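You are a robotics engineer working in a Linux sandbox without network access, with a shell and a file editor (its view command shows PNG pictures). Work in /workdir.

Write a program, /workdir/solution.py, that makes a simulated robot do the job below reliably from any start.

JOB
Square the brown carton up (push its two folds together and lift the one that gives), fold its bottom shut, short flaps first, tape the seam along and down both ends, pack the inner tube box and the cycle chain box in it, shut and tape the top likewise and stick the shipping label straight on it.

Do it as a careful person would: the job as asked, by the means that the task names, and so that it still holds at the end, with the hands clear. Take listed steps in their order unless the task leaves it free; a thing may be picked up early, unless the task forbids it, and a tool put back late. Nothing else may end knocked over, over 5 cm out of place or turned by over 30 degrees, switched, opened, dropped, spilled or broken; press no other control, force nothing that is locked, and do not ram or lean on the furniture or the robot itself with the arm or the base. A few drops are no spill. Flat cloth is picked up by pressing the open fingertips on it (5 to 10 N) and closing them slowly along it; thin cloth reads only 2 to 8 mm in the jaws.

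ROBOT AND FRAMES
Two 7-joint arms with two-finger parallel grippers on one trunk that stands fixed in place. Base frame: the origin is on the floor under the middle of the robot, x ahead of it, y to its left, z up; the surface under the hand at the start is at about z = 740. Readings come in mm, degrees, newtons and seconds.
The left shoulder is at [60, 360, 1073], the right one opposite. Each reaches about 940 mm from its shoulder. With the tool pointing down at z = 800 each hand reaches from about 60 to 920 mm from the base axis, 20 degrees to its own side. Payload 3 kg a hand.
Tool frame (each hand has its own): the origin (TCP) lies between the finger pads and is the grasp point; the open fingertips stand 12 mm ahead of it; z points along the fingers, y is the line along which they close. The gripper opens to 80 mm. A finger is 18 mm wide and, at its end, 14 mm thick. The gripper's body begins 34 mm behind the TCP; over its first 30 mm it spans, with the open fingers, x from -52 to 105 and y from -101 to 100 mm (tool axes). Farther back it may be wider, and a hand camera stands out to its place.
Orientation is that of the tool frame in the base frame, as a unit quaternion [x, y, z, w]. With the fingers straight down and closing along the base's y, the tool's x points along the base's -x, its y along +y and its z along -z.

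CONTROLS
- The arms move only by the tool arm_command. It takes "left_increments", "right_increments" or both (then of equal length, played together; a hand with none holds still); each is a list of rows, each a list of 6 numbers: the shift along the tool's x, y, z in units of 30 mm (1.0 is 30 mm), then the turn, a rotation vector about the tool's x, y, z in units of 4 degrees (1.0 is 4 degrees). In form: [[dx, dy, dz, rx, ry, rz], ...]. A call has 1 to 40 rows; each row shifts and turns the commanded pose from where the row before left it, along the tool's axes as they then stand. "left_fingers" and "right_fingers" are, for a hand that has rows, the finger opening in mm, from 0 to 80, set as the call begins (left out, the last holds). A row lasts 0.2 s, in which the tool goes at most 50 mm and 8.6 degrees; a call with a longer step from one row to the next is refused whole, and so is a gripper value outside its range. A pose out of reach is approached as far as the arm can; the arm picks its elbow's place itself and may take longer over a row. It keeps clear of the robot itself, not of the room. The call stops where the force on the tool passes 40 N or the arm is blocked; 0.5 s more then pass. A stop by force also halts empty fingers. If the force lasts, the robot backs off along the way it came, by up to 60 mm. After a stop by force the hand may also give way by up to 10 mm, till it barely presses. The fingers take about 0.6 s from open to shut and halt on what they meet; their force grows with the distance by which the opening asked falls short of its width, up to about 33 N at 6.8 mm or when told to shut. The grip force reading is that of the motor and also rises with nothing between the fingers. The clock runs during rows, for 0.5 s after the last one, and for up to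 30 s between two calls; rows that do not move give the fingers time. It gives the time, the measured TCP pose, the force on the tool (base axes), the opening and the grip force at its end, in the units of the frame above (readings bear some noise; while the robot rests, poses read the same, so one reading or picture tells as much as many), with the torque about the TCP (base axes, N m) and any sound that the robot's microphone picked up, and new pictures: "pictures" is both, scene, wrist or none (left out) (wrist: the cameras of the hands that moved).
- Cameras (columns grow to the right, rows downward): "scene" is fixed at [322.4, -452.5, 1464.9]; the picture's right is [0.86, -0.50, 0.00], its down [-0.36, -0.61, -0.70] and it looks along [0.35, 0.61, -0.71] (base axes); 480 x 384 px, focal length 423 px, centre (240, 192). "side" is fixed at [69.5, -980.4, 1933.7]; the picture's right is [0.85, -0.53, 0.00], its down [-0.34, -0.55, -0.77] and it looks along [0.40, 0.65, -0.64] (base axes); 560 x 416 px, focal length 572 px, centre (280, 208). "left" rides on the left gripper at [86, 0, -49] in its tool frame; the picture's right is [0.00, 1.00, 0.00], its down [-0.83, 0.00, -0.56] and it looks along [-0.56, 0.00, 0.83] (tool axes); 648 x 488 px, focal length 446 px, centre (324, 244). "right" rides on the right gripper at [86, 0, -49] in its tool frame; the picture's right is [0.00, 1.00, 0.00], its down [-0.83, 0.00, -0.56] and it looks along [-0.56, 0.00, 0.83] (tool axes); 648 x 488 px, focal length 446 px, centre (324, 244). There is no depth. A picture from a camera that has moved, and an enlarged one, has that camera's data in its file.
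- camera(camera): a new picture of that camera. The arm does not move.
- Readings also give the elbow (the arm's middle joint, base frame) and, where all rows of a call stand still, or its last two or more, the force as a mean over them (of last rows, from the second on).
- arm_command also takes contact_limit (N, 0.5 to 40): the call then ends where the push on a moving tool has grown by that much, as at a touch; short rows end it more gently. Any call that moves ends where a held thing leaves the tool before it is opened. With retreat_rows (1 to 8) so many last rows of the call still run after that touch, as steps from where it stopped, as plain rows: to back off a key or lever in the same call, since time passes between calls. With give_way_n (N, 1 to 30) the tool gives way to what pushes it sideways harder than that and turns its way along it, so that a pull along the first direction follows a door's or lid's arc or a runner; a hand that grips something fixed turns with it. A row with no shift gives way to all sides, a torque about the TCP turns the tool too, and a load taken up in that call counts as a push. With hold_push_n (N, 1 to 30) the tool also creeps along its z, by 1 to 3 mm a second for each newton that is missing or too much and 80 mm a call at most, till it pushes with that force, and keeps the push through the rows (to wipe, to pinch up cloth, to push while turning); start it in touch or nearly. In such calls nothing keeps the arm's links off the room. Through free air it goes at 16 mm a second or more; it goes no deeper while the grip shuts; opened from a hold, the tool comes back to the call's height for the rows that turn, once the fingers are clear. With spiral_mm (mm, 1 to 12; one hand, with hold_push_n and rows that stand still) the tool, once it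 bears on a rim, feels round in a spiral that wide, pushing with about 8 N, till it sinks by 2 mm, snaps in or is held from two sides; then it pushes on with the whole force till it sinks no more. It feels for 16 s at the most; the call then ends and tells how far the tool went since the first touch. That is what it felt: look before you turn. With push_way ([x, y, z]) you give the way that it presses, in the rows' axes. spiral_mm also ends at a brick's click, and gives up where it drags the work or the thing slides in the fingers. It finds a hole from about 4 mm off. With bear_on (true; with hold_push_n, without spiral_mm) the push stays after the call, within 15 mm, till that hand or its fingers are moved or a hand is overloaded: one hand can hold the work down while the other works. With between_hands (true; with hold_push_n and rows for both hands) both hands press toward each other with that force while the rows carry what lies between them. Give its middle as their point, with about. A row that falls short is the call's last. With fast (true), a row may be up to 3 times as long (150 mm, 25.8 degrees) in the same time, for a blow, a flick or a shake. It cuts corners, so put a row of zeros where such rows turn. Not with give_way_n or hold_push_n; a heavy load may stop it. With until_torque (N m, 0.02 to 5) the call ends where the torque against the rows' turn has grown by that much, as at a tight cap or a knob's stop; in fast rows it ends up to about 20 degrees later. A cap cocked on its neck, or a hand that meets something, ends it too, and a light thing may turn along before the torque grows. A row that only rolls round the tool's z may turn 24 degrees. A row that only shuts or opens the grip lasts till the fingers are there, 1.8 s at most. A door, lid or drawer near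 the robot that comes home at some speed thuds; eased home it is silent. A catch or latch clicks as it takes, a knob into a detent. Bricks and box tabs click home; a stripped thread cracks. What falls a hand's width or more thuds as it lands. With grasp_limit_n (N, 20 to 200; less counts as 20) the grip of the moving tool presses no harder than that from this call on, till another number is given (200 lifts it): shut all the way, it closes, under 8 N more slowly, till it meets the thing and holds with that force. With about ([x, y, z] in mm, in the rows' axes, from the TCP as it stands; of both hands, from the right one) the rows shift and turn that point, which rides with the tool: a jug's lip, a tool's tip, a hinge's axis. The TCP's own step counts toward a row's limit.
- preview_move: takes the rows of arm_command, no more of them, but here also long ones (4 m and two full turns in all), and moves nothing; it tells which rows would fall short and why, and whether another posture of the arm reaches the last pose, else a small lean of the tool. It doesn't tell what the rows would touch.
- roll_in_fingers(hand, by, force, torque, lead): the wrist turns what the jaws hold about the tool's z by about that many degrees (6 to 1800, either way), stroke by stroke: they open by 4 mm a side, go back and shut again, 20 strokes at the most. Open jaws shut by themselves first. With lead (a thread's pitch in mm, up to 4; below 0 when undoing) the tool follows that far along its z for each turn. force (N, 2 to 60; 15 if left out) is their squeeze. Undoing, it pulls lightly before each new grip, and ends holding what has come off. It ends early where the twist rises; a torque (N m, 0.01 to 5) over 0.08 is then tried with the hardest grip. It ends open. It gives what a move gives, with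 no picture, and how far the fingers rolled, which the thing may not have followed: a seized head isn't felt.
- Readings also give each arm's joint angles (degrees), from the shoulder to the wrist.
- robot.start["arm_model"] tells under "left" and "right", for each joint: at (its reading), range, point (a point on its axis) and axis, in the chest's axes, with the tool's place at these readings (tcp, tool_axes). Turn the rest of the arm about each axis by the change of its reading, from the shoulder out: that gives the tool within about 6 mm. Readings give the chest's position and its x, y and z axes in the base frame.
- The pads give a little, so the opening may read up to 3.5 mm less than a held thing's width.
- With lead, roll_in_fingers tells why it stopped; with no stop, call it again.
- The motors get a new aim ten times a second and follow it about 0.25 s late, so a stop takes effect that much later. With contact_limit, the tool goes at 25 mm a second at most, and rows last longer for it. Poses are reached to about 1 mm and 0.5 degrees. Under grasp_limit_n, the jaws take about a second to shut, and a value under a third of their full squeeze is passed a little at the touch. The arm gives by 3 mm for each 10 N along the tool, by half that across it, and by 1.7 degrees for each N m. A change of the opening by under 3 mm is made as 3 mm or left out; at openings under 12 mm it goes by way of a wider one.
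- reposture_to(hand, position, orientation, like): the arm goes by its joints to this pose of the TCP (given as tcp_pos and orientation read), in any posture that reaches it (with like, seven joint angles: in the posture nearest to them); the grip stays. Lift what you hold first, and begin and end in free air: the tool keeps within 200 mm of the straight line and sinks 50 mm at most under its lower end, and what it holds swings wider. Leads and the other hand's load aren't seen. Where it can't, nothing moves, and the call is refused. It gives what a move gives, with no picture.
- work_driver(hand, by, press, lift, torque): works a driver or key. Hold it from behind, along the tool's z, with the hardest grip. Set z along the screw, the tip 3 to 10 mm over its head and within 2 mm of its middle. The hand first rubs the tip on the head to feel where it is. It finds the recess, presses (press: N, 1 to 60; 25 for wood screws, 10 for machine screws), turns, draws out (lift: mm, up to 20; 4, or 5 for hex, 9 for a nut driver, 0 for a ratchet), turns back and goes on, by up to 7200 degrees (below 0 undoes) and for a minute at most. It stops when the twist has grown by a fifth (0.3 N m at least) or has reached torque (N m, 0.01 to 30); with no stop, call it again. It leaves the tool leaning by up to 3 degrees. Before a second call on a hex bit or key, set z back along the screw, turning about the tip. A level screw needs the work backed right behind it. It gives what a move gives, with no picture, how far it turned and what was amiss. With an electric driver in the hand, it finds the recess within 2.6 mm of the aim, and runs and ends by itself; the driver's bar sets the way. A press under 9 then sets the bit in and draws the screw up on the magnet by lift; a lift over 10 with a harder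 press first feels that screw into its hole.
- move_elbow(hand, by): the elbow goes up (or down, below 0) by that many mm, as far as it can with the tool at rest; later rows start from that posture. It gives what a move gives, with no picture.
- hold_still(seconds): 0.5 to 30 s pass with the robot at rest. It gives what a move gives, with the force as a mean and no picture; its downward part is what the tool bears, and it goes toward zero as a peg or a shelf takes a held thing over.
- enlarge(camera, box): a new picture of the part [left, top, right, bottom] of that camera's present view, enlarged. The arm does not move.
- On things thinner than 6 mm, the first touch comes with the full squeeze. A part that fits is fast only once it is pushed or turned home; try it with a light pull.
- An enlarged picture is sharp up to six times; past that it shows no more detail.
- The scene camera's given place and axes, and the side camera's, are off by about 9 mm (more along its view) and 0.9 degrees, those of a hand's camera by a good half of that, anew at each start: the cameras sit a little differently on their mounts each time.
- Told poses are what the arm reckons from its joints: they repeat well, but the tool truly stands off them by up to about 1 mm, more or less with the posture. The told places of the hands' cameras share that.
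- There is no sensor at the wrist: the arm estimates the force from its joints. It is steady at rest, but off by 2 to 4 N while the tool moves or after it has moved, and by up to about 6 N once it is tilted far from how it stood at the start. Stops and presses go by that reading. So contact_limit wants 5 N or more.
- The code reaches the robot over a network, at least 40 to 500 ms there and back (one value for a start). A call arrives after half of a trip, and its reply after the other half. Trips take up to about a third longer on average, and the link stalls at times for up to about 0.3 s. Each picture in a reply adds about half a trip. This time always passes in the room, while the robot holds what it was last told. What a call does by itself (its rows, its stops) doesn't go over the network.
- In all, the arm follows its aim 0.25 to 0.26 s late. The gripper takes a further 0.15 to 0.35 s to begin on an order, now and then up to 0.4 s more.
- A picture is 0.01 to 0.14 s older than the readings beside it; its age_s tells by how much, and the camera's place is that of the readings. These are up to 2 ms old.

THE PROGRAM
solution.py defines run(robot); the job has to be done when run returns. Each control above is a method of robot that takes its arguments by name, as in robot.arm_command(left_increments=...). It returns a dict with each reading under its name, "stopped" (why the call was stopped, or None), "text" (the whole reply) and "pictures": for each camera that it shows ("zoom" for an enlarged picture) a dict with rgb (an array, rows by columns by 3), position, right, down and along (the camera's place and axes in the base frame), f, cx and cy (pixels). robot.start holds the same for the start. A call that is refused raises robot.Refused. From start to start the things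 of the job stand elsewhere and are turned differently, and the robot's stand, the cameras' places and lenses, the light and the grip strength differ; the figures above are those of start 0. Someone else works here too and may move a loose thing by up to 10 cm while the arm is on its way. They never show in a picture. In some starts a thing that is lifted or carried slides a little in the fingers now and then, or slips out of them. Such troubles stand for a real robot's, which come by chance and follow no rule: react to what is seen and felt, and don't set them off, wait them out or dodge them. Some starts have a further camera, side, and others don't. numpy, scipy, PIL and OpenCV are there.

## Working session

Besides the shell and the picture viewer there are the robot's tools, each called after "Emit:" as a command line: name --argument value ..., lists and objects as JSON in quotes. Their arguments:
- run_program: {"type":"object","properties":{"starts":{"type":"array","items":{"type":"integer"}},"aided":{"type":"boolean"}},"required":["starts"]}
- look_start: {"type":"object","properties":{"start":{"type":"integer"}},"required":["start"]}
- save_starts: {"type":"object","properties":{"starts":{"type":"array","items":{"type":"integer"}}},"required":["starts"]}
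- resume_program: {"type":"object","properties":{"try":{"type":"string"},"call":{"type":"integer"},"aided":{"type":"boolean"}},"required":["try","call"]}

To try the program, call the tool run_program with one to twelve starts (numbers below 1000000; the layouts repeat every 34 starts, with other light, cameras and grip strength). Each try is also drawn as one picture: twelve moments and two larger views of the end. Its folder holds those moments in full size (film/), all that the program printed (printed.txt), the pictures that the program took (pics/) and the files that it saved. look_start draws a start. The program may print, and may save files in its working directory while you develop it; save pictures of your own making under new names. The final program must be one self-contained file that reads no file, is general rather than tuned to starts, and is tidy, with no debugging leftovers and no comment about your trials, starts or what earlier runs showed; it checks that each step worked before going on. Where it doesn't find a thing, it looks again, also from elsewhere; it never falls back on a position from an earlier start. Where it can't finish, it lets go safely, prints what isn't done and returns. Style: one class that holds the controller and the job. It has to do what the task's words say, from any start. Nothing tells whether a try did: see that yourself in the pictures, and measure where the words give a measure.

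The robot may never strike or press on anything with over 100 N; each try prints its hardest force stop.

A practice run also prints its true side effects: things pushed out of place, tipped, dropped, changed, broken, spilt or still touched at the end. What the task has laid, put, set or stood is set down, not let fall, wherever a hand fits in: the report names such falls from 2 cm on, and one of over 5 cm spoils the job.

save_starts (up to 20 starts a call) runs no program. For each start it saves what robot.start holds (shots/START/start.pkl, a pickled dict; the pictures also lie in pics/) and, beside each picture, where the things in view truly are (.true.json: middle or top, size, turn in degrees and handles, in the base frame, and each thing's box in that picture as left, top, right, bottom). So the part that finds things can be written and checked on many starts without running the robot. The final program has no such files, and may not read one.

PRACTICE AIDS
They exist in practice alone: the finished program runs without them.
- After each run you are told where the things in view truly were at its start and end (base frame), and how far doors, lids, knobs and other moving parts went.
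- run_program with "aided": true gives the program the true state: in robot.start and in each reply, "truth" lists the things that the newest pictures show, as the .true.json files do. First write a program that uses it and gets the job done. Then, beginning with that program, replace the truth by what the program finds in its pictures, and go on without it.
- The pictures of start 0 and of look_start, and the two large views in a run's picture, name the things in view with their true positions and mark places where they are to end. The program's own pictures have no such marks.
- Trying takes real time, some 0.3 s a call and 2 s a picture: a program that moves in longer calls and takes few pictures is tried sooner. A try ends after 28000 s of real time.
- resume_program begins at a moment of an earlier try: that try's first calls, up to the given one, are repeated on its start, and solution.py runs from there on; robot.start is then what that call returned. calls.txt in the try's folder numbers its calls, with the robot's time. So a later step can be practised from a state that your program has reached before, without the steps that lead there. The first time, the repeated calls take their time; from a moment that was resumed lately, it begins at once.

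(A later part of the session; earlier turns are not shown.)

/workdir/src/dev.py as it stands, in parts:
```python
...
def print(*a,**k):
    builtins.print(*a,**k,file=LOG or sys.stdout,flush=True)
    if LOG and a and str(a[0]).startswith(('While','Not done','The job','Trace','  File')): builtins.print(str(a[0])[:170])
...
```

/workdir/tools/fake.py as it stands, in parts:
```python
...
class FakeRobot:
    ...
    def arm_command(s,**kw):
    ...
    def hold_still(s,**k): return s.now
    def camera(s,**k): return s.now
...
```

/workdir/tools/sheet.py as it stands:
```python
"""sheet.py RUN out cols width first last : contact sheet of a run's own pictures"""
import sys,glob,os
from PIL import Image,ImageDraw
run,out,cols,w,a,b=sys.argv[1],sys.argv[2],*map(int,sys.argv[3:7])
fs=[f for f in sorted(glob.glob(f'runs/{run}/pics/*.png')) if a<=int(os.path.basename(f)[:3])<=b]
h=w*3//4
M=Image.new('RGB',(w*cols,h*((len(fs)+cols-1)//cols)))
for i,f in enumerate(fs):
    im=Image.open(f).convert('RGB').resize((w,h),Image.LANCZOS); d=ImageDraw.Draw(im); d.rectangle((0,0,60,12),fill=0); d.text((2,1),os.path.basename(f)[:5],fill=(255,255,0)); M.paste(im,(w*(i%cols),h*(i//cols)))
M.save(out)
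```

```bash
cd /workdir; sed -n 375,475p runs/105_start1037/calls.txt | tr '\n' ';'; cat src/dev.py; cat tools/build.py
```

```text
375 891.3 s camera;376 895.6 s reposture_to;377 897.1 s reposture_to;378 898.4 s hold_still;379 898.6 s camera;380 900.2 s arm_command;381 902.4 s arm_command;382 903.7 s arm_command;383 905.2 s arm_command;384 906.2 s arm_command;385 909.3 s arm_command;386 913.2 s arm_command;387 915.2 s reposture_to;388 917.7 s reposture_to;389 919.6 s reposture_to;390 921.3 s reposture_to;391 922.5 s hold_still;392 922.8 s camera;393 924.2 s hold_still;394 924.4 s camera;395 926.5 s reposture_to;396 928.8 s reposture_to;397 931.3 s reposture_to;398 932.6 s hold_still;399 932.9 s camera;400 935.0 s reposture_to;401 936.2 s hold_still;402 936.5 s camera;403 939.3 s reposture_to;404 940.5 s hold_still;405 940.7 s camera;406 944.7 s reposture_to;407 945.9 s hold_still;408 946.1 s camera;409 947.7 s arm_command;410 949.8 s arm_command;411 951.1 s arm_command;412 952.7 s arm_command;413 953.6 s arm_command;414 958.7 s arm_command;415 961.0 s arm_command;416 963.8 s reposture_to;417 966.1 s reposture_to;418 967.8 s reposture_to;419 969.0 s hold_still;420 969.2 s camera;421 970.6 s hold_still;422 970.8 s camera;423 973.0 s reposture_to;424 975.3 s reposture_to;425 976.5 s hold_still;426 976.8 s camera;427 979.6 s reposture_to;428 981.7 s reposture_to;429 982.9 s hold_still;430 983.2 s camera;431 985.8 s reposture_to;432 988.2 s reposture_to;433 990.6 s reposture_to;434 993.2 s reposture_to;435 994.4 s hold_still;436 994.6 s camera;437 998.8 s reposture_to;438 1001.2 s reposture_to;439 1004.4 s reposture_to;440 1006.9 s reposture_to;441 1008.1 s hold_still;442 1008.4 s camera;443 1010.0 s arm_command;444 1015.1 s arm_command;445 1019.2 s arm_command;446 1028.0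 s arm_command;447 1030.9 s arm_command;448 1033.0 s arm_command;449 1034.9 s arm_command;450 1037.0 s reposture_to;451 1038.9 s reposture_to;452 1041.0 s reposture_to;453 1043.1 s reposture_to;454 1044.3 s hold_still;455 1044.7 s camera;456 1046.9 s reposture_to;457 1048.7 s reposture_to;458 1050.4 s reposture_to;459 1051.6 s hold_still;460 1051.8 s camera;461 1053.2 s hold_still;462 1053.5 s camera;463 1056.0 s reposture_to;464 1057.8 s reposture_to;465 1060.2 s reposture_to;466 1062.7 s reposture_to;467 1063.9 s hold_still;468 1064.1 s camera;469 1065.5 s hold_still;470 1065.8 s camera;471 1067.5 s arm_command;472 1069.2 s arm_command;473 1077.9 s arm_command;474 1083.4 s arm_command;475 1086.4 s arm_command;
# ======================= development harness =======================
import pickle, base64, time, traceback, zlib
np.set_printoptions(precision=1, suppress=True, linewidth=170)
import builtins, sys
LOG=None
def print(*a,**k):
    builtins.print(*a,**k,file=LOG or sys.stdout,flush=True)
    if LOG and a and str(a[0]).startswith(('While','Not done','The job','Trace','  File')): builtins.print(str(a[0])[:170])
def xyz(T): return '(%.0f,%.0f|%.1f)'%(*T[:2,3],heading(T))
class Counted:
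    def __init__(s,r,n=0): s.r=r; s.n=n; s.start=r.start; s.Refused=r.Refused; s.truth={}; s.last=None; s.eat(r.start)
    def eat(s,a):
        for t in a.get('truth',[]): s.truth[t['name'].replace('brown carton ','').replace('brown carton','carton')]=dict(t,n=s.n)
    def __getattr__(s,k):
        def f(**kw):
            a=getattr(s.r,k)(**kw); s.n+=1
            if a.get('pictures'): s.eat(a); s.last=a
            return a
        return f
TRUE={'tape gun':'red tape gun','label':'shipping label'}
class Dev(CartonPacker):
    verbose=1; stop_at=None; record=True
    def state(s): return {k:v for k,v in s.__dict__.items() if k not in('robot','reading','verbose','stop_at') and not callable(v)}
    def save(s,tag):
        pickle.dump((s.robot.n,s.state(),s.robot.truth),open('ck_%s.pkl'%tag,'wb'))
    def show(s,tag=''):
        print(tag,'#%d'%s.robot.n,*['%s %s F%s o%.0f'%(h[0].upper(),np.round(s.tool(h)[:3,3]).astype(int),np.round(s.force(h)).astype(int),s.opening(h)) for h in HANDS])
    def move(s,**k):
        try: CartonPacker.move(s,**k)
        except RuntimeError: s.show('   !stop'); print([l[:160] for l in s.reading['text'].splitlines() if 'reach' in l],s.joints('left'),s.joints('right')); raise
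        if s.verbose>1: s.show('   '+''.join('%s%s'%(h[0],np.round(s.aim[h][:3,3]-s.tool(h)[:3,3]).astype(int)) for h in HANDS if h in k))
    def note(s,reply):
        for l in reply['text'].splitlines():
            if l.startswith('heard'): print('(%s)'%' '.join('%s%d'%(w,l.count(w)) for w in ('rip','snap','thud','click','crack') if w in l) if s.verbose<3 else l,end='')
        return CartonPacker.note(s,reply)
    def force(s,h): return np.array(s.reading[h+'_contact_force'])
    def push(s,hand,force,way,before):
        def f():
            lever=np.cross(s.tool(hand)[:3,:3]@carried(inverse(GUN_GRASP),ROLLER),way)/1000
            if s.load[hand] is GUN_BALLS and abs(way[2])<.5: return np.subtract(before[hand+'_ft_torque'],s.reading[hand+'_ft_torque'])@lever/(lever@lever)
            return (before[hand+'_contact_force']-s.force(hand))@way
        f0=f(); o=CartonPacker.push(s,hand,force,way,before); print('[%s %.1f>%.1f %+.0fmm o%+.1f]'%(hand[0],f0,f(),o[:3,3]@way,s.opening(hand)-before[hand+'_opening']),end=''); return o
    def pixels(s,image,at):
        r=CartonPacker.pixels(image,at)
        if at.shape==(29,2) and sys._getframe(1).f_code.co_name in('inspect_tape','<genexpr>') and image.dtype!=np.uint8:
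            if image is not getattr(Dev,'red',None): r2=np.log(r); print('/%.2f'%(np.median(r2[11:18])-np.median(np.r_[r2[:4],r2[-4:]])),end='')
            else: print(' %.2f'%(np.median(r[11:18])-np.median(np.r_[r[:4],r[-4:]])),end='')
        return r
    def snap(s,hand):
        v=CartonPacker.snap(s,hand); v['n']=s.robot.n; Dev.red=v['redness']
        if s.record:
            p=s.robot.last['pictures'][hand]
            if s.load['right'] is GUN_BALLS and hand=='right' and s.robot.truth.get('red tape gun',{}).get('n')==s.robot.n: print('(gun %s)'%(carried(inverse(s.tool('right')@inverse(GUN_GRASP)),np.array(s.robot.truth['red tape gun']['centre']))-29*Z),end='')
            pickle.dump(dict(hand=hand,n=s.robot.n,pic={k:(cv2.imencode('.png',x)[1] if k=='rgb' else x) for k,x in p.items()},reading={k:x for k,x in s.reading.items() if k not in('pictures','text','truth')},truth=s.robot.last.get('truth'),state={k:x for k,x in s.state().items() if k not in('arms','random')}),open('view_%04d.pkl'%s.robot.n,'wb'))
        return v
    def prepare(s,what,scripts,costs=0.0,ignore=()):
        t=time.process_time(); rate=s.rate; got=[]
        def spy(*a,**k):
            r=rate(*a,**k); got.append(r); return r
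        s.rate=spy
        try: i=CartonPacker.prepare(s,what,scripts,costs,ignore)
        except RuntimeError: print('  FAILED',what,np.sort([x for x,_ in got[0]])[::-1][:5]); s.why(scripts[np.argmax([x for x,_ in got[0]])],ignore); raise
        finally: del s.rate
        if s.verbose: print('  %s: %d/%d score %.0f #%d'%(what,i,len(scripts),got[0][i][0],s.robot.n),end=' ')
        return i
    def why(s,script,ignore=('carton',)):
        line=timeline(script); best={}
        for h,w in line.items():
            held=np.vstack([s.hand_balls(h)]); c=carried(w,held[:,:3]); o=h+':'
            for k,pl in {**{k:[v] for k,v in s.room.items()},**s.things}.items():
                g=s.gap(c,held[:,3],pl)
                if k not in ignore and g.min()<25: o+=' %s %.0f@%d'%(k,g.min(),g.argmin())
            f=s.postures(h,[w],40,list(s.room)+list(s.things),(np.zeros((1,3)),vec(0)))[0]
            if f:
                sc,q=f[0]; a=s.arms[h]; m=np.minimum(q-a['low'],a['high']-q); m[:,3]=np.minimum(m[:,3],q[:,3]-35); k,j=np.unravel_index(m.argmin(),m.shape); g=s.own_gap(*s.balls(h,q))
                o+=' | arm %.0f q%d %.0f@%d/%d own %.0f@%d miss %.0f'%(sc,j+1,m.min(),k,len(w),g.min(),g.argmin(),norm(s.forward(h,q)[0][:,:3,3]-w[:,:3,3]).max()); best[h]=q
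            else: o+=' | no posture'
            print('   ',o)
        if len(best)==2:
            g=s.apart(*(s.balls(h,q) for h,q in best.items())); L=17; g[:,L:,L:]=99; print('    pair %.0f'%g.min(),np.unravel_index(g.argmin(),g.shape))
    def true_carton(s,n0):
        T={k:t for k,t in s.robot.truth.items() if t['n']>n0}
        if not T: return ''
        P=carried(s.at['carton'],s.carton()); C=P.mean(1); e=[]
        for k,t in T.items():
            if k=='carton' or k.endswith('wall'): d=t['centre']-C[:4]; e.append(d[norm(d).argmin()])
        return ' err %s'%np.mean(e,0) if e else '' , ' '.join('%s=%.0f'%(''.join(w[0] if w!='back' else 'K' for w in n.split()),t['now']) for n,t in sorted(T.items()) if 'now' in t and ('flap' not in n or 2<abs(t['now'])<88) and n not in ('back wall',))
    def find_carton(s,views,guesses):
        q=CartonPacker.find_carton(s,views,guesses)
        print('\n    C q%.2f'%q,s.attitude,xyz(s.at['carton']),'sh %.0f'%s.shear,np.round(s.flaps).astype(int),*s.true_carton(min(v['n'] for v in views)-1),'#%d'%s.robot.n); return q
    def find(s,name,views,near,radius,turn=180):
        ok=CartonPacker.find(s,name,views,near,radius,turn); t=s.robot.truth.get(TRUE.get(name,name))
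        if not ok: print('<%s?>'%name,end='')
        elif t: T=place(*t['centre'][:2],t['yaw']); print('<%s %s %.1f>'%(name[:5],(inverse(T)@s.at[name])[:2,3],wrap(heading(s.at[name])-heading(T),180 if name in GOODS else 360)),end='')
        return ok
    def fit(s,views,model,colours,pose,*a,**k):
        r=CartonPacker.fit(s,views,model,colours,pose,*a,**k)
        if model is hanging_label:
            h,=s.busy; D=inverse(s.tool(h)@inverse(s.label_grip)@frame(np.zeros(3),X,Y))@r[0]; print('\n    TWIST %.1f'%heading(D),D[:3,3],'sag',r[1],'share %.2f'%r[2],'#%d'%s.robot.n)
        return r
    def handle_angle(s):
        a=CartonPacker.handle_angle(s); print('(h %.1f)'%a,end=''); return a
    def press_label(s):
        CartonPacker.press_label(s); t=s.robot.truth.get('shipping label'); print('LABEL %.1f'%wrap(heading(s.label_spot)-heading(s.at['carton']),180),carried(inverse(s.at['carton']),s.label_spot[:3,3]),t and t.get('yaw'))
    def edges(s,view,parts,colours,reach):
        r=CartonPacker.edges(s,view,parts,colours,reach)
        if reach==10: print('{%d/%d}'%(len(r[0][0]),r[1]),end='')
        return r
    def next_step(s):
        r=CartonPacker.next_step(s)
        if r and getattr(s,'told',None)!=s.robot.n:
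            s.told=s.robot.n; s.save(s.robot.n); print('== %s #%d t%.0f cpu%.0f'%(r[0],s.robot.n,s.reading['clock'],time.process_time()))
            if s.stop_at and s.stop_at in r[0]: raise KeyboardInterrupt
        return r
    def survey(s):
        if 'carton' not in s.at: CartonPacker.survey(s)
def run(robot):
    global LOG
    r=Counted(robot); LOG=None if globals().get('LOUD') else open('log.txt','w')
    if 'arm_model' not in r.start: r.start=dict(pickle.loads(zlib.decompress(base64.b64decode(START))),**r.start)
    if STATE:
        r.n,d,tr=pickle.loads(zlib.decompress(base64.b64decode(STATE))); r.truth=dict(tr,**r.truth)
        if 'left_tcp_pos' not in r.start: r.start=dict(r.start,**robot.hold_still(seconds=0.5)); r.n+=1
    b=Dev(r)
    if STATE: b.__dict__.update(d); b.looks=dict(b.looks,**{'tape gun':WAYS_UP['tape gun'][len(b.looks['tape gun']['marks'])-2]}); b.told=None; b.load={h:GUN_BALLS if len(v) else NO_BALLS for h,v in b.load.items()}
    try: main(b)
    except KeyboardInterrupt: pass
    except Exception:
        print(''.join(traceback.format_exc().splitlines(True)[-9:])[-900:]); b.show(); print(b.reading['text'][-300:]); r.camera(camera='side')
#!/usr/bin/env python3
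# build.py [RUN:TAG]  -> dev solution.py ;  build.py final
import sys,glob,pickle,zlib,base64,re
src=''.join(open(f).read() for f in sorted(glob.glob('/workdir/src/[0-9]*.py')))
if sys.argv[1:]==['final']: open('/workdir/solution.py','w').write(src); sys.exit()
enc=lambda b:repr(base64.b64encode(zlib.compress(b)))
state='None'; s=9
if len(sys.argv)>1:
    r,tag=sys.argv[1].split(':'); d=sorted(glob.glob(f'/workdir/runs/{r}'+('' if '_' in r else '_*')))[0]; s=int(d.split('start')[1])%34
    b=open(glob.glob(f'{d}/**/ck_{tag}.pkl',recursive=True)[0],'rb').read(); state=enc(b); print('resume',d.split('/')[-1],'call',pickle.loads(b)[0])
st=pickle.load(open(f'/workdir/shots/{s}/start.pkl','rb'))
open('/workdir/solution.py','w').write(src+open('/workdir/src/dev.py').read()+'STATE=%s\nSTART=%s\n'%(state,enc(pickle.dumps({k:st[k] for k in('arm_model','chest position')})))+open('/workdir/exp.py').read())
```

```bash
cd /workdir; sed -n 318,375p runs/105_start1037/calls.txt | tr '\n' ';'; echo; grep -n "def pressing_at" -A8 src/1_head.py; python3 tools/sheet.py 105_start1037 /tmp/s2.png 4 400 330 425; sed -n 330,420p runs/105_start1049/calls.txt | tr '\n' ';';  python3 tools/sheet.py 105_start1049 /tmp/s3.png 5 320 375 470
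```

```text
318 786.4 s arm_command;319 791.5 s arm_command;320 795.0 s arm_command;321 802.6 s arm_command;322 805.6 s arm_command;323 807.5 s arm_command;324 809.5 s arm_command;325 811.3 s reposture_to;326 812.5 s hold_still;327 812.7 s camera;328 814.4 s reposture_to;329 816.5 s reposture_to;330 818.2 s reposture_to;331 819.6 s hold_still;332 819.8 s camera;333 821.2 s hold_still;334 821.4 s camera;335 824.0 s reposture_to;336 826.3 s reposture_to;337 827.7 s reposture_to;338 828.9 s hold_still;339 829.1 s camera;340 832.2 s reposture_to;341 835.1 s reposture_to;342 836.3 s hold_still;343 836.5 s camera;344 839.0 s reposture_to;345 840.2 s hold_still;346 840.5 s camera;347 844.6 s reposture_to;348 846.5 s reposture_to;349 847.7 s hold_still;350 847.9 s camera;351 849.7 s arm_command;352 851.8 s arm_command;353 853.1 s arm_command;354 854.9 s arm_command;355 858.0 s arm_command;356 862.0 s arm_command;357 864.6 s reposture_to;358 866.8 s reposture_to;359 869.1 s reposture_to;360 870.3 s hold_still;361 870.6 s camera;362 872.0 s hold_still;363 872.2 s camera;364 874.6 s reposture_to;365 876.3 s reposture_to;366 879.0 s reposture_to;367 880.2 s hold_still;368 880.4 s camera;369 883.5 s reposture_to;370 886.3 s reposture_to;371 887.6 s hold_still;372 887.8 s camera;373 889.9 s reposture_to;374 891.1 s hold_still;375 891.3 s camera;
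104:def pressing_at(at, way, degrees):
105-    """A hand leaning toward `way`, or away from it, whose fingertips touch a level top at that point."""
106-    return lean(at, way, degrees) @ shift(-(12.6 + abs(degrees) / 8) * Z)
107-
108-
109-def finger_balls(width):
110-    return np.array([[0, side * (width / 2 + out), z, radius]
111-                     for side in (1, -1) for out, z, radius in ((7, 3, 10), (12, -20, 14))])
112-
330 823.0 s arm_command;331 831.9 s arm_command;332 834.5 s arm_command;333 836.8 s arm_command;334 838.4 s arm_command;335 841.1 s reposture_to;336 843.2 s reposture_to;337 845.9 s reposture_to;338 847.3 s hold_still;339 847.6 s camera;340 849.3 s hold_still;341 849.6 s camera;342 852.3 s reposture_to;343 855.0 s reposture_to;344 856.3 s hold_still;345 856.7 s camera;346 858.3 s hold_still;347 858.7 s camera;348 862.1 s reposture_to;349 863.9 s reposture_to;350 866.5 s reposture_to;351 867.9 s hold_still;352 868.3 s camera;353 870.1 s arm_command;354 875.0 s arm_command;355 878.3 s arm_command;356 882.5 s arm_command;357 884.7 s reposture_to;358 887.0 s reposture_to;359 888.4 s hold_still;360 888.8 s camera;361 890.4 s hold_still;362 890.8 s camera;363 894.1 s reposture_to;364 896.8 s reposture_to;365 898.1 s hold_still;366 898.5 s camera;367 901.2 s reposture_to;368 904.1 s reposture_to;369 905.5 s hold_still;370 905.8 s camera;371 907.5 s hold_still;372 907.8 s camera;373 912.4 s reposture_to;374 914.5 s reposture_to;375 917.5 s reposture_to;376 918.8 s reposture_to;377 920.1 s hold_still;378 920.5 s camera;379 922.4 s arm_command;380 927.6 s arm_command;381 930.9 s arm_command;382 936.2 s arm_command;383 939.3 s arm_command;384 941.4 s arm_command;385 943.5 s arm_command;386 947.1 s reposture_to;387 950.4 s reposture_to;388 953.2 s reposture_to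;389 954.6 s hold_still;390 955.1 s camera;391 958.5 s reposture_to;392 961.2 s reposture_to;393 962.5 s hold_still;394 962.9 s camera;395 964.5 s hold_still;396 964.9 s camera;397 968.5 s reposture_to;398 972.7 s reposture_to;399 974.1 s hold_still;400 974.5 s camera;401 976.1 s hold_still;402 976.5 s camera;403 980.4 s reposture_to;404 982.4 s reposture_to;405 985.0 s reposture_to;406 987.3 s reposture_to;407 989.8 s reposture_to;408 991.1 s hold_still;409 991.5 s camera;410 993.4 s arm_command;411 998.6 s arm_command;412 1002.1 s arm_command;413 1009.4 s arm_command;414 1012.5 s arm_command;415 1015.1 s arm_command;416 1017.2 s arm_command;417 1020.4 s reposture_to;418 1024.3 s reposture_to;419 1027.6 s reposture_to;420 1029.0 s hold_still;
```

View /tmp/s2.png

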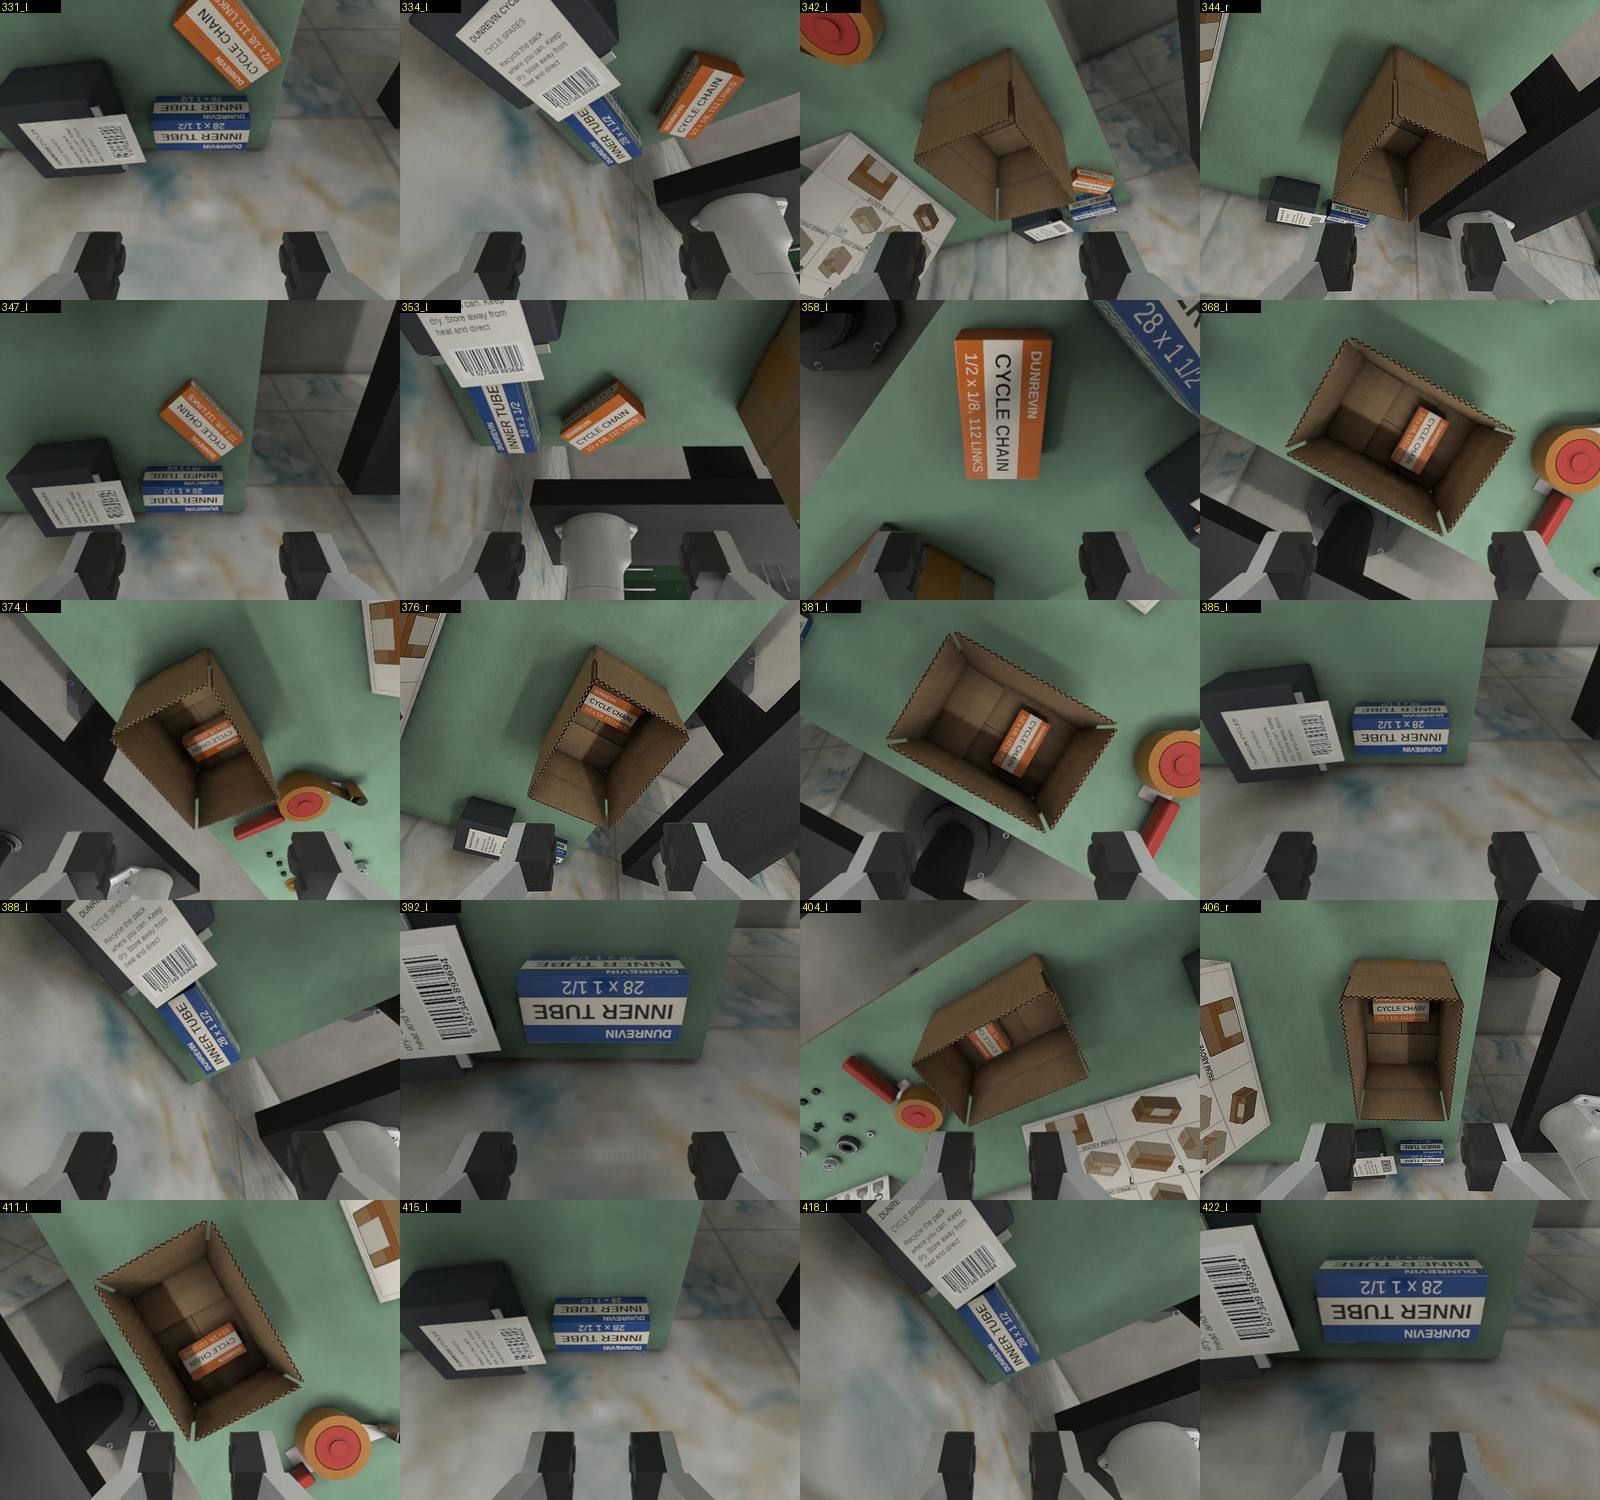

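View /tmp/s3.png

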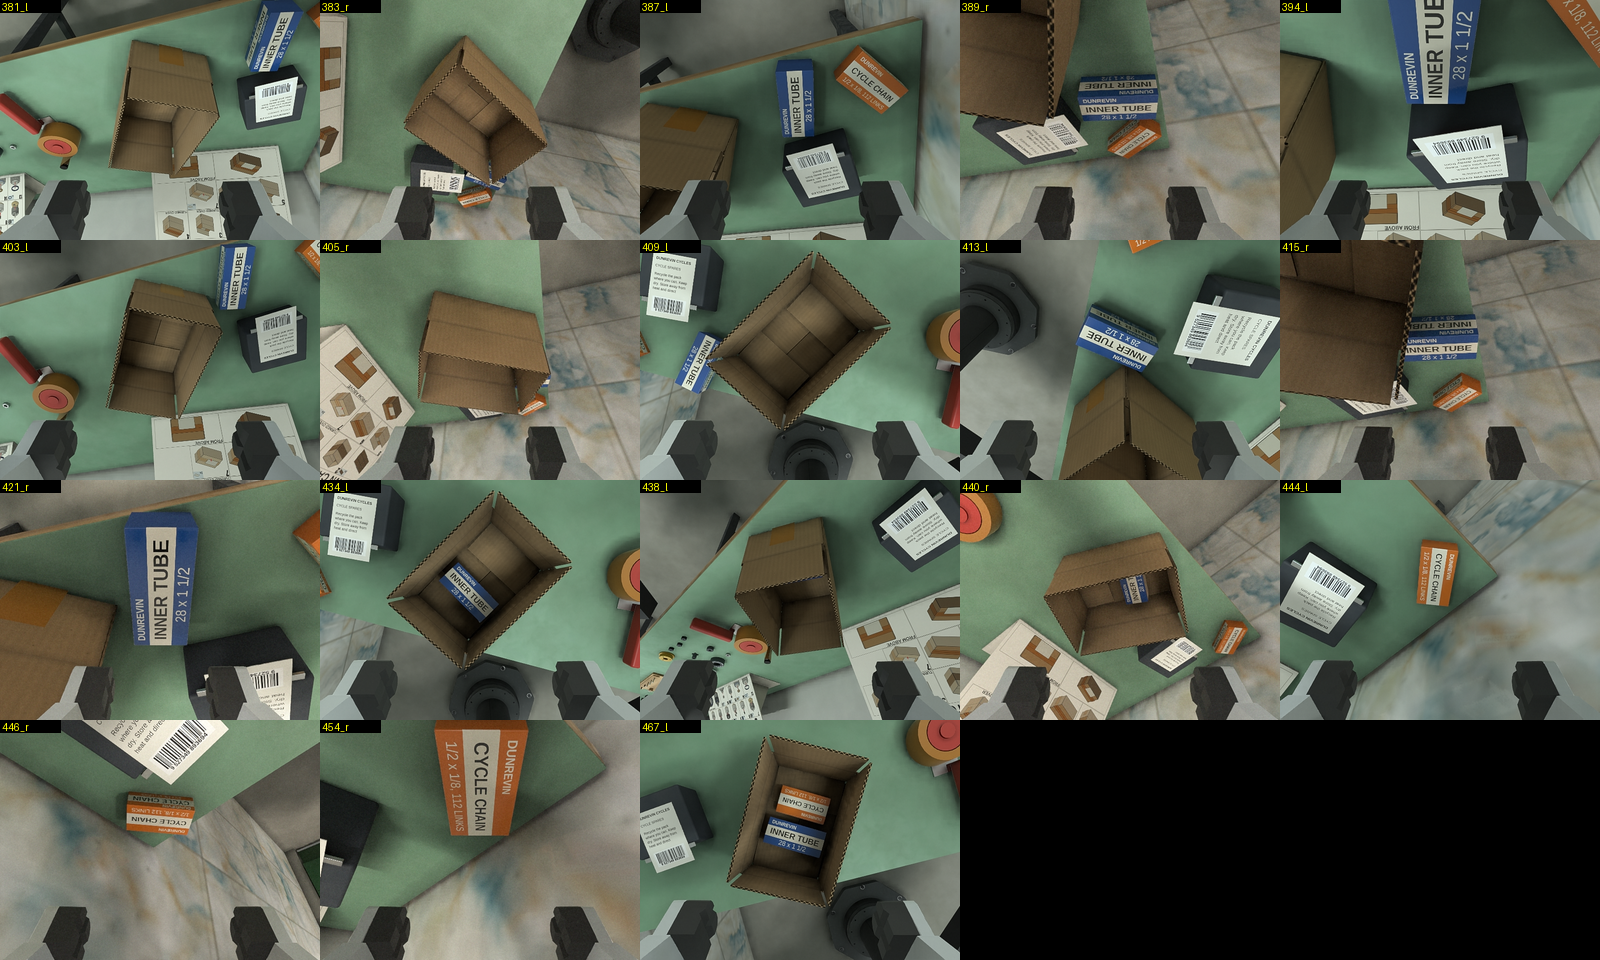

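```bash
cd /workdir; cat > solution.py <<'E'
import numpy as np
from scipy.spatial.transform import Rotation as R
def run(robot):
    r=[robot.hold_still(seconds=0.5)]
    def show(t):
        a=r[0]; print(t,a['left_tcp_pos'],'F',a['left_contact_force'],'o',a['left_opening'],'t',a['clock'],str(a['stopped'])[:90])
    def go(d,n,**k):
        M=R.from_quat(r[0]['left_orientation']).as_matrix(); v=M.T@np.array(d,float)/n/30
        r[0]=robot.arm_command(left_increments=[list(v)+[0,0,0]]*n,**k); show('%s/%d %s'%(d,n,k))
    show('start'); print(R.from_quat(r[0]['left_orientation']).as_matrix().round(2), r[0]['left_joint angles'])
    z0=r[0]['left_tcp_pos'][2]
    def home(): go([0,0,z0-r[0]['left_tcp_pos'][2]],3)
    for i in range(3):
        go([0,0,-6],4); go([0,0,-1],1); home()
    for i in range(3):
        go([0,0,0],8,hold_push_n=9); home()
    for i in range(3):
        go([0,0,-9],9,contact_limit=6); home()
    for i in range(10): go([0,0,-1],1)
    home()
    robot.camera(camera='left')
E
```

```text
(no output)
```

Emit:
resume_program --try "105_start1037" --call 353

```text
start 1037: the program ran to its end; ended at 897 s after 34 calls; force stops 2, the hardest at 64 N; side effects: spares tube is still touched; picture: runs/106_start1037/film.png
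truly, at the start (base frame, mm): brown carton middle [591.0, 168.0, 742.0], turned -86.0 degrees; inner tube box middle [437.0, 460.0, 764.0], turned 1.0 degrees; brown carton inside top [551.0, 165.0, 818.0], turned -86.0 degrees; cycle chain box middle [408.0, 349.0, 756.0], turned -47.0 degrees; shipping label middle [564.0, 443.0, 815.0], turned -84.0 degrees; brown carton back bottom flap middle [518.0, 12.0, 751.0], turned to 0.0 degrees (shut 90.0, open 0.0); brown carton back wall middle [601.0, 18.0, 751.0], turned to 178.0 degrees (shut 90.0, open 0.0); brown carton front bottom flap middle [507.0, 162.0, 742.0], turned to 0.0 degrees (shut 90.0, open 0.0); brown carton back top flap middle [685.0, 24.0, 751.0], turned to 0.0 degrees (shut 90.0, open 0.0); brown carton left bottom flap middle [508.0, 197.0, 748.0], turned to 0.0 degrees (shut 90.0, open 0.0); label feeder middle [590.0, 446.0, 777.0], turned -84.0 degrees; brown carton left wall middle [588.0, 203.0, 748.0], turned to 2.0 degrees (shut 90.0, open 0.0); red tape gun middle [552.0, -233.0, 769.0], turned 5.0 degrees; brown carton front top flap middle [674.0, 174.0, 742.0], turned to 0.0 degrees (shut 90.0, open 0.0); brown carton left top flap middle [668.0, 208.0, 748.0], turned to 0.0 degrees (shut 90.0, open 0.0); carton leaflet middle [904.0, 144.0, 873.0], turned -96.0 degrees
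truly, at the end (base frame, mm): brown carton middle [567.0, 54.0, 787.0], turned -90.0 degrees; inner tube box middle [437.0, 460.0, 764.0], turned 1.0 degrees; brown carton inside top [490.0, 53.0, 748.0], turned -90.0 degrees; cycle chain box middle [491.0, 19.0, 763.0], turned -179.0 degrees; shipping label middle [564.0, 443.0, 815.0], turned -84.0 degrees; label feeder middle [590.0, 446.0, 777.0], turned -84.0 degrees; brown carton left wall middle [489.0, 168.0, 787.0], turned to 92.3 degrees (shut 90.0, open 0.0); brown carton left top flap middle [489.0, 168.0, 867.0], turned to 0.0 degrees (shut 90.0, open 0.0); brown carton left bottom flap middle [488.0, 130.0, 746.0], turned to 89.9 degrees (shut 90.0, open 0.0); brown carton back wall middle [413.0, 59.0, 787.0], turned to 87.7 degrees (shut 90.0, open 0.0); brown carton back bottom flap middle [451.0, 59.0, 742.0], turned to 90.2 degrees (shut 90.0, open 0.0); brown carton back top flap middle [413.0, 59.0, 871.0], turned to -0.2 degrees (shut 90.0, open 0.0); brown carton front bottom flap middle [529.0, 53.0, 742.0], turned to 90.1 degrees (shut 90.0, open 0.0); brown carton front top flap middle [566.0, 54.0, 871.0], turned to 0.9 degrees (shut 90.0, open 0.0)
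truly, parts that move: brown carton back bottom flap turns from 90 (shut) to 0 (open) degrees: 0 at the start, -1.7 to 90.3 on the way, 90.2 at the end; brown carton back wall turns from 90 (shut) to 0 (open) degrees: 178 at the start, 45 to 178 on the way, 87.7 at the end; brown carton front bottom flap turns from 90 (shut) to 0 (open) degrees: 0 at the start, -1 to 90.3 on the way, 90.1 at the end; brown carton back top flap turns from 90 (shut) to 0 (open) degrees: 0 at the start, -1.9 to 1.3 on the way, -0.2 at the end; brown carton left bottom flap turns from 90 (shut) to 0 (open) degrees: 0 at the start, 0 to 115.7 on the way, 89.9 at the end; brown carton left wall turns from 90 (shut) to 0 (open) degrees: 2 at the start, 2 to 135 on the way, 92.3 at the end; brown carton front top flap turns from 90 (shut) to 0 (open) degrees: 0 at the start, -0.2 to 1 on the way, 0.9 at the end; brown carton left top flap turns from 90 (shut) to 0 (open) degrees: 0 at the start, 0 to 0 on the way, 0 at the end
tool passed its limit at 64 N (the readings
[0, 0, -1]/1 {} [434.7, 457.9, 799.9] F [-2.8, 1.3, 7.8] o 11.9 t 864.2 None
[0, 0, 3.300000000000068]/3 {} [435.3, 458.4, 800.5] F [-1.0, 2.6, 0.6] o 11.9 t 865.5 None
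[0, 0, 0]/8 {'hold_push_n': 9} [435.5, 458.2, 799.7] F [-3.3, 0.6, 10.3] o 11.9 t 867.9 None
[0, 0, 3.5]/3 {} [435.3, 459.0, 800.2] F [-0.3, 2.0, 0.7] o 11.9 t 869.2 None
[0, 0, 0]/8 {'hold_push_n': 9} [435.5, 458.2, 799.6] F [-2.2, 0.2, 10.4] o 11.9 t 871.5 None
[0, 0, 3.6000000000000227]/3 {} [434.9, 458.9, 801.0] F [-0.5, 1.8, 1.1] o 11.9 t 872.9 None
[0, 0, 0]/8 {'hold_push_n': 9} [435.0, 458.6, 800.2] F [0.3, 1.8, 0.6] o 11.9 t 874.2 stopped in row 4 (left hand): the force on the tool passed its limit at 44 N (the readings
[0, 0, 3.0]/3 {} [434.7, 458.4, 802.1] F [0.3, 1.5, 0.0] o 11.9 t 875.5 None
[0, 0, -9]/9 {'contact_limit': 6} [435.0, 458.0, 800.0] F [0.5, 0.5, 1.4] o 12.0 t 877.5 stopped in row 6 (left hand): the force on the tool changed by as much as was asked; the c
[0, 0, 3.2000000000000455]/3 {} [434.7, 458.9, 802.5] F [-0.6, 0.8, -0.5] o 11.9 t 878.8 None
[0, 0, -9]/9 {'contact_limit': 6} [435.0, 458.5, 800.0] F [-0.8, -0.7, 3.5] o 11.9 t 880.9 stopped in row 7 (left hand): the force on the tool changed by as much as was asked; the c
[0, 0, 3.2000000000000455]/3 {} [435.3, 458.9, 802.7] F [1.0, 1.2, -1.4] o 11.9 t 882.2 None
[0, 0, -9]/9 {'contact_limit': 6} [435.4, 458.4, 800.2] F [0.6, 0.6, -0.3] o 11.9 t 883.9 stopped in row 5 (left hand): the force on the tool changed by as much as was asked; the c
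[0, 0, 3.0]/3 {} [435.3, 459.1, 803.1] F [0.6, 1.7, -0.2] o 11.9 t 885.2 None
[0, 0, -1]/1 {} [435.4, 459.2, 802.1] F [0.9, 2.6, 0.3] o 11.9 t 886.1 None
[0, 0, -1]/1 {} [435.2, 458.9, 800.9] F [0.5, 2.3, 1.0] o 11.9 t 887.1 None
[0, 0, -1]/1 {} [435.3, 459.0, 800.2] F [0.1, 1.1, 4.4] o 11.9 t 888.0 None
[0, 0, -1]/1 {} [435.2, 458.8, 800.0] F [0.0, 0.8, 4.5] o 11.9 t 889.1 None
[0, 0, -1]/1 {} [435.2, 458.7, 799.7] F [-0.1, 1.0, 6.8] o 11.8 t 890.2 None
[0, 0, -1]/1 {} [435.1, 458.9, 799.6] F [-0.6, 0.8, 10.6] o 11.8 t 891.1 None
[0, 0, -1]/1 {} [435.1, 458.7, 799.5] F [-2.6, -0.9, 15.1] o 11.9 t 892.0 None
[0, 0, -1]/1 {} [435.0, 458.7, 799.5] F [-1.8, -0.2, 14.2] o 11.9 t 893.0 None
[0, 0, -1]/1 {} [435.0, 458.6, 799.4] F [-2.1, -0.4, 17.5] o 11.9 t 894.0 None
[0, 0, -1]/1 {} [435.0, 458.6, 799.3] F [-2.4, -0.9, 20.8] o 11.9 t 894.9 None
[0, 0, 3.900000000000091]/3 {} [435.0, 458.5, 799.6] F [-0.6, 0.3, 11.8] o 11.8 t 896.2 None
```

```bash
cd /workdir; cp /tmp/final_a.py solution.py; head -14 runs/106_start1037/printed.txt
```

```text
start [435.2, 459.5, 803.2] F [-1.3, 2.1, 0.3] o 11.9 t 854.4 None
[[ 0.01 -1.   -0.  ]
 [-1.   -0.01 -0.  ]
 [ 0.    0.   -1.  ]] [-116.3, -34.0, 114.5, 151.0, 68.4, 33.3, 28.2]
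[0, 0, -6]/4 {} [435.2, 459.3, 799.7] F [-5.4, -4.1, 19.6] o 11.9 t 856.0 None
[0, 0, -1]/1 {} [435.3, 459.2, 799.7] F [-3.0, 0.0, 10.1] o 11.8 t 857.0 None
[0, 0, 3.5]/3 {} [435.2, 459.2, 800.4] F [-1.5, 2.4, 0.3] o 11.9 t 858.3 None
[0, 0, -6]/4 {} [435.0, 458.6, 799.4] F [-4.5, -0.3, 16.8] o 11.9 t 859.8 None
[0, 0, -1]/1 {} [435.0, 458.6, 799.3] F [-4.8, -2.9, 20.7] o 11.9 t 860.7 None
[0, 0, 3.900000000000091]/3 {} [435.0, 458.7, 799.7] F [-2.7, -1.0, 8.1] o 11.8 t 862.1 None
[0, 0, -6]/4 {} [434.9, 458.1, 800.0] F [-2.2, 1.7, 5.9] o 11.9 t 863.3 stopped in row 3 (left hand): the force on the tool passed its limit at 64 N (the readings
[0, 0, -1]/1 {} [434.7, 457.9, 799.9] F [-2.8, 1.3, 7.8] o 11.9 t 864.2 None
[0, 0, 3.300000000000068]/3 {} [435.3, 458.4, 800.5] F [-1.0, 2.6, 0.6] o 11.9 t 865.5 None
[0, 0, 0]/8 {'hold_push_n': 9} [435.5, 458.2, 799.7] F [-3.3, 0.6, 10.3] o 11.9 t 867.9 None
```

```bash
cd /workdir; cat > solution.py <<'E'
import numpy as np
from scipy.spatial.transform import Rotation as R
def run(robot):
    r=[robot.hold_still(seconds=0.5)]
    P=np.array(r[0]['left_tcp_pos']); aim=[P.copy()]
    def to(p,n,**k):
        d=np.array(p,float)-aim[0]
        M=R.from_quat(r[0]['left_orientation']).as_matrix(); v=M.T@d/n/30
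        r[0]=robot.arm_command(left_increments=[list(v)+[0,0,0]]*n,**k)
        aim[0]=np.array(r[0]['left_tcp_pos']) if r[0]['stopped'] else np.array(p,float)
        s=r[0]['stopped']
        return 'f%.0f'%r[0]['left_contact_force'][2] if not s else ('S' if 'asked' in s else '!'+s.split('at ')[1][:3])+'@'+s.split()[3]
    up=P+[0,0,1]
    for o in (12,0,28):
        to(up+[0,0,5],6,left_fingers=o); to(up,3)
        for n in (4,14):
            out=[]
            for i in range(8):
                out.append(to(P+[0,0,-5.5],n,contact_limit=22)); to(up,2)
            print('open',o,'rows',n,*out)
    to(up+[0,0,30],3)
E
```

```text
(no output)
```

Emit:
resume_program --try "105_start1037" --call 353

```text
start 1037: the program ran to its end; ended at 1043 s after 104 calls; force stops 20, the hardest at 75 N; side effects: none; picture: runs/107_start1037/film.png
truly, at the start (base frame, mm): brown carton middle [591.0, 168.0, 742.0], turned -86.0 degrees; inner tube box middle [437.0, 460.0, 764.0], turned 1.0 degrees; brown carton inside top [551.0, 165.0, 818.0], turned -86.0 degrees; cycle chain box middle [408.0, 349.0, 756.0], turned -47.0 degrees; shipping label middle [564.0, 443.0, 815.0], turned -84.0 degrees; brown carton back bottom flap middle [518.0, 12.0, 751.0], turned to 0.0 degrees (shut 90.0, open 0.0); brown carton back wall middle [601.0, 18.0, 751.0], turned to 178.0 degrees (shut 90.0, open 0.0); brown carton front bottom flap middle [507.0, 162.0, 742.0], turned to 0.0 degrees (shut 90.0, open 0.0); brown carton back top flap middle [685.0, 24.0, 751.0], turned to 0.0 degrees (shut 90.0, open 0.0); brown carton left bottom flap middle [508.0, 197.0, 748.0], turned to 0.0 degrees (shut 90.0, open 0.0); label feeder middle [590.0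, 446.0, 777.0], turned -84.0 degrees; brown carton left wall middle [588.0, 203.0, 748.0], turned to 2.0 degrees (shut 90.0, open 0.0); red tape gun middle [552.0, -233.0, 769.0], turned 5.0 degrees; brown carton front top flap middle [674.0, 174.0, 742.0], turned to 0.0 degrees (shut 90.0, open 0.0); brown carton left top flap middle [668.0, 208.0, 748.0], turned to 0.0 degrees (shut 90.0, open 0.0); carton leaflet middle [904.0, 144.0, 873.0], turned -96.0 degrees
truly, at the end (base frame, mm): brown carton middle [567.0, 54.0, 787.0], turned -90.0 degrees; inner tube box middle [436.0, 460.0, 764.0], turned 1.0 degrees; brown carton inside top [490.0, 53.0, 748.0], turned -90.0 degrees; cycle chain box middle [491.0, 19.0, 763.0], turned -179.0 degrees; shipping label middle [564.0, 443.0, 815.0], turned -84.0 degrees; label feeder middle [590.0, 446.0, 777.0], turned -84.0 degrees; brown carton left top flap middle [489.0, 168.0, 867.0], turned to 0.0 degrees (shut 90.0, open 0.0); brown carton left wall middle [489.0, 168.0, 787.0], turned to 92.3 degrees (shut 90.0, open 0.0); brown carton left bottom flap middle [488.0, 130.0, 746.0], turned to 89.9 degrees (shut 90.0, open 0.0); brown carton back top flap middle [413.0, 59.0, 871.0], turned to -0.2 degrees (shut 90.0, open 0.0); brown carton back wall middle [413.0, 59.0, 787.0], turned to 87.7 degrees (shut 90.0, open 0.0); brown carton back bottom flap middle [451.0, 59.0, 742.0], turned to 90.2 degrees (shut 90.0, open 0.0); brown carton front bottom flap middle [529.0, 53.0, 742.0], turned to 90.1 degrees (shut 90.0, open 0.0); brown carton front top flap middle [566.0, 54.0, 871.0], turned to 0.9 degrees (shut 90.0, open 0.0)
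truly, parts that move: brown carton back bottom flap turns from 90 (shut) to 0 (open) degrees: 0 at the start, 0 to 90.2 on the way, 90.2 at the end; brown carton back wall turns from 90 (shut) to 0 (open) degrees: 178 at the start, 87.7 to 178 on the way, 87.7 at the end; brown carton front bottom flap turns from 90 (shut) to 0 (open) degrees: 0 at the start, 0 to 90.1 on the way, 90.1 at the end; brown carton back top flap turns from 90 (shut) to 0 (open) degrees: 0 at the start, -0.2 to 0 on the way, -0.2 at the end; brown carton left bottom flap turns from 90 (shut) to 0 (open) degrees: 0 at the start, 0 to 89.9 on the way, 89.9 at the end; brown carton left wall turns from 90 (shut) to 0 (open) degrees: 2 at the start, 2 to 92.3 on the way, 92.3 at the end; brown carton front top flap turns from 90 (shut) to 0 (open) degrees: 0 at the start, 0 to 0.9 on the way, 0.9 at the end; brown carton left top flap turns from 90 (shut) to 0 (open) degrees: 0 at the start, 0 to 0 on the way, 0 at the end
open 12 rows 4 f5 f8 f8 f6 f8 f6 f8 f6
open 12 rows 14 !40 @14 f10 !40 @14 f9 f11 !66 @14 !56 @14 !45 @14
open 0 rows 4 f12 f12 f10 f10 f12 f12 !75 @4 !44 @4
open 0 rows 14 f12 !40 @13 f10 !44 @14 f11 !40 @14 f10 !40 @13
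open 28 rows 4 !40 @4 !40 @4 f9 f10 !40 @4 !40 @4 f13 f9
open 28 rows 14 !40 @14 !40 @14 f11 !63 @14 f11 f15 !56 @14 !40 @14
```

```bash
cd /workdir; cat > solution.py <<'E'
import numpy as np
from scipy.spatial.transform import Rotation as R
def run(robot):
    r=[robot.hold_still(seconds=0.5)]
    P=np.array(r[0]['left_tcp_pos']); aim=[P.copy()]
    def to(p,n,rest=0,**k):
        d=np.array(p,float)-aim[0]
        M=R.from_quat(r[0]['left_orientation']).as_matrix(); v=M.T@d/n/30
        r[0]=robot.arm_command(left_increments=[list(v)+[0,0,0]]*n+[[0]*6]*rest,**k)
        aim[0]=np.array(r[0]['left_tcp_pos']) if r[0]['stopped'] else np.array(p,float)
        s=r[0]['stopped']
        return 'f%.0f/%.1f'%(r[0]['left_contact_force'][2],r[0]['left_tcp_pos'][2]-800) if not s else ('S' if 'asked' in s else '!'+s.split('at ')[1][:3])+'@'+s.split()[3]
    up=P+[0,0,1]
    for depth in (3.3,4.2,5.5,8):
        out=[]
        for i in range(8):
            out.append(to(P+[0,0,-depth],6,rest=10)); to(up,2)
        print('depth',depth,*out)
    to(up+[0,0,30],3)
E
```

```text
(no output)
```

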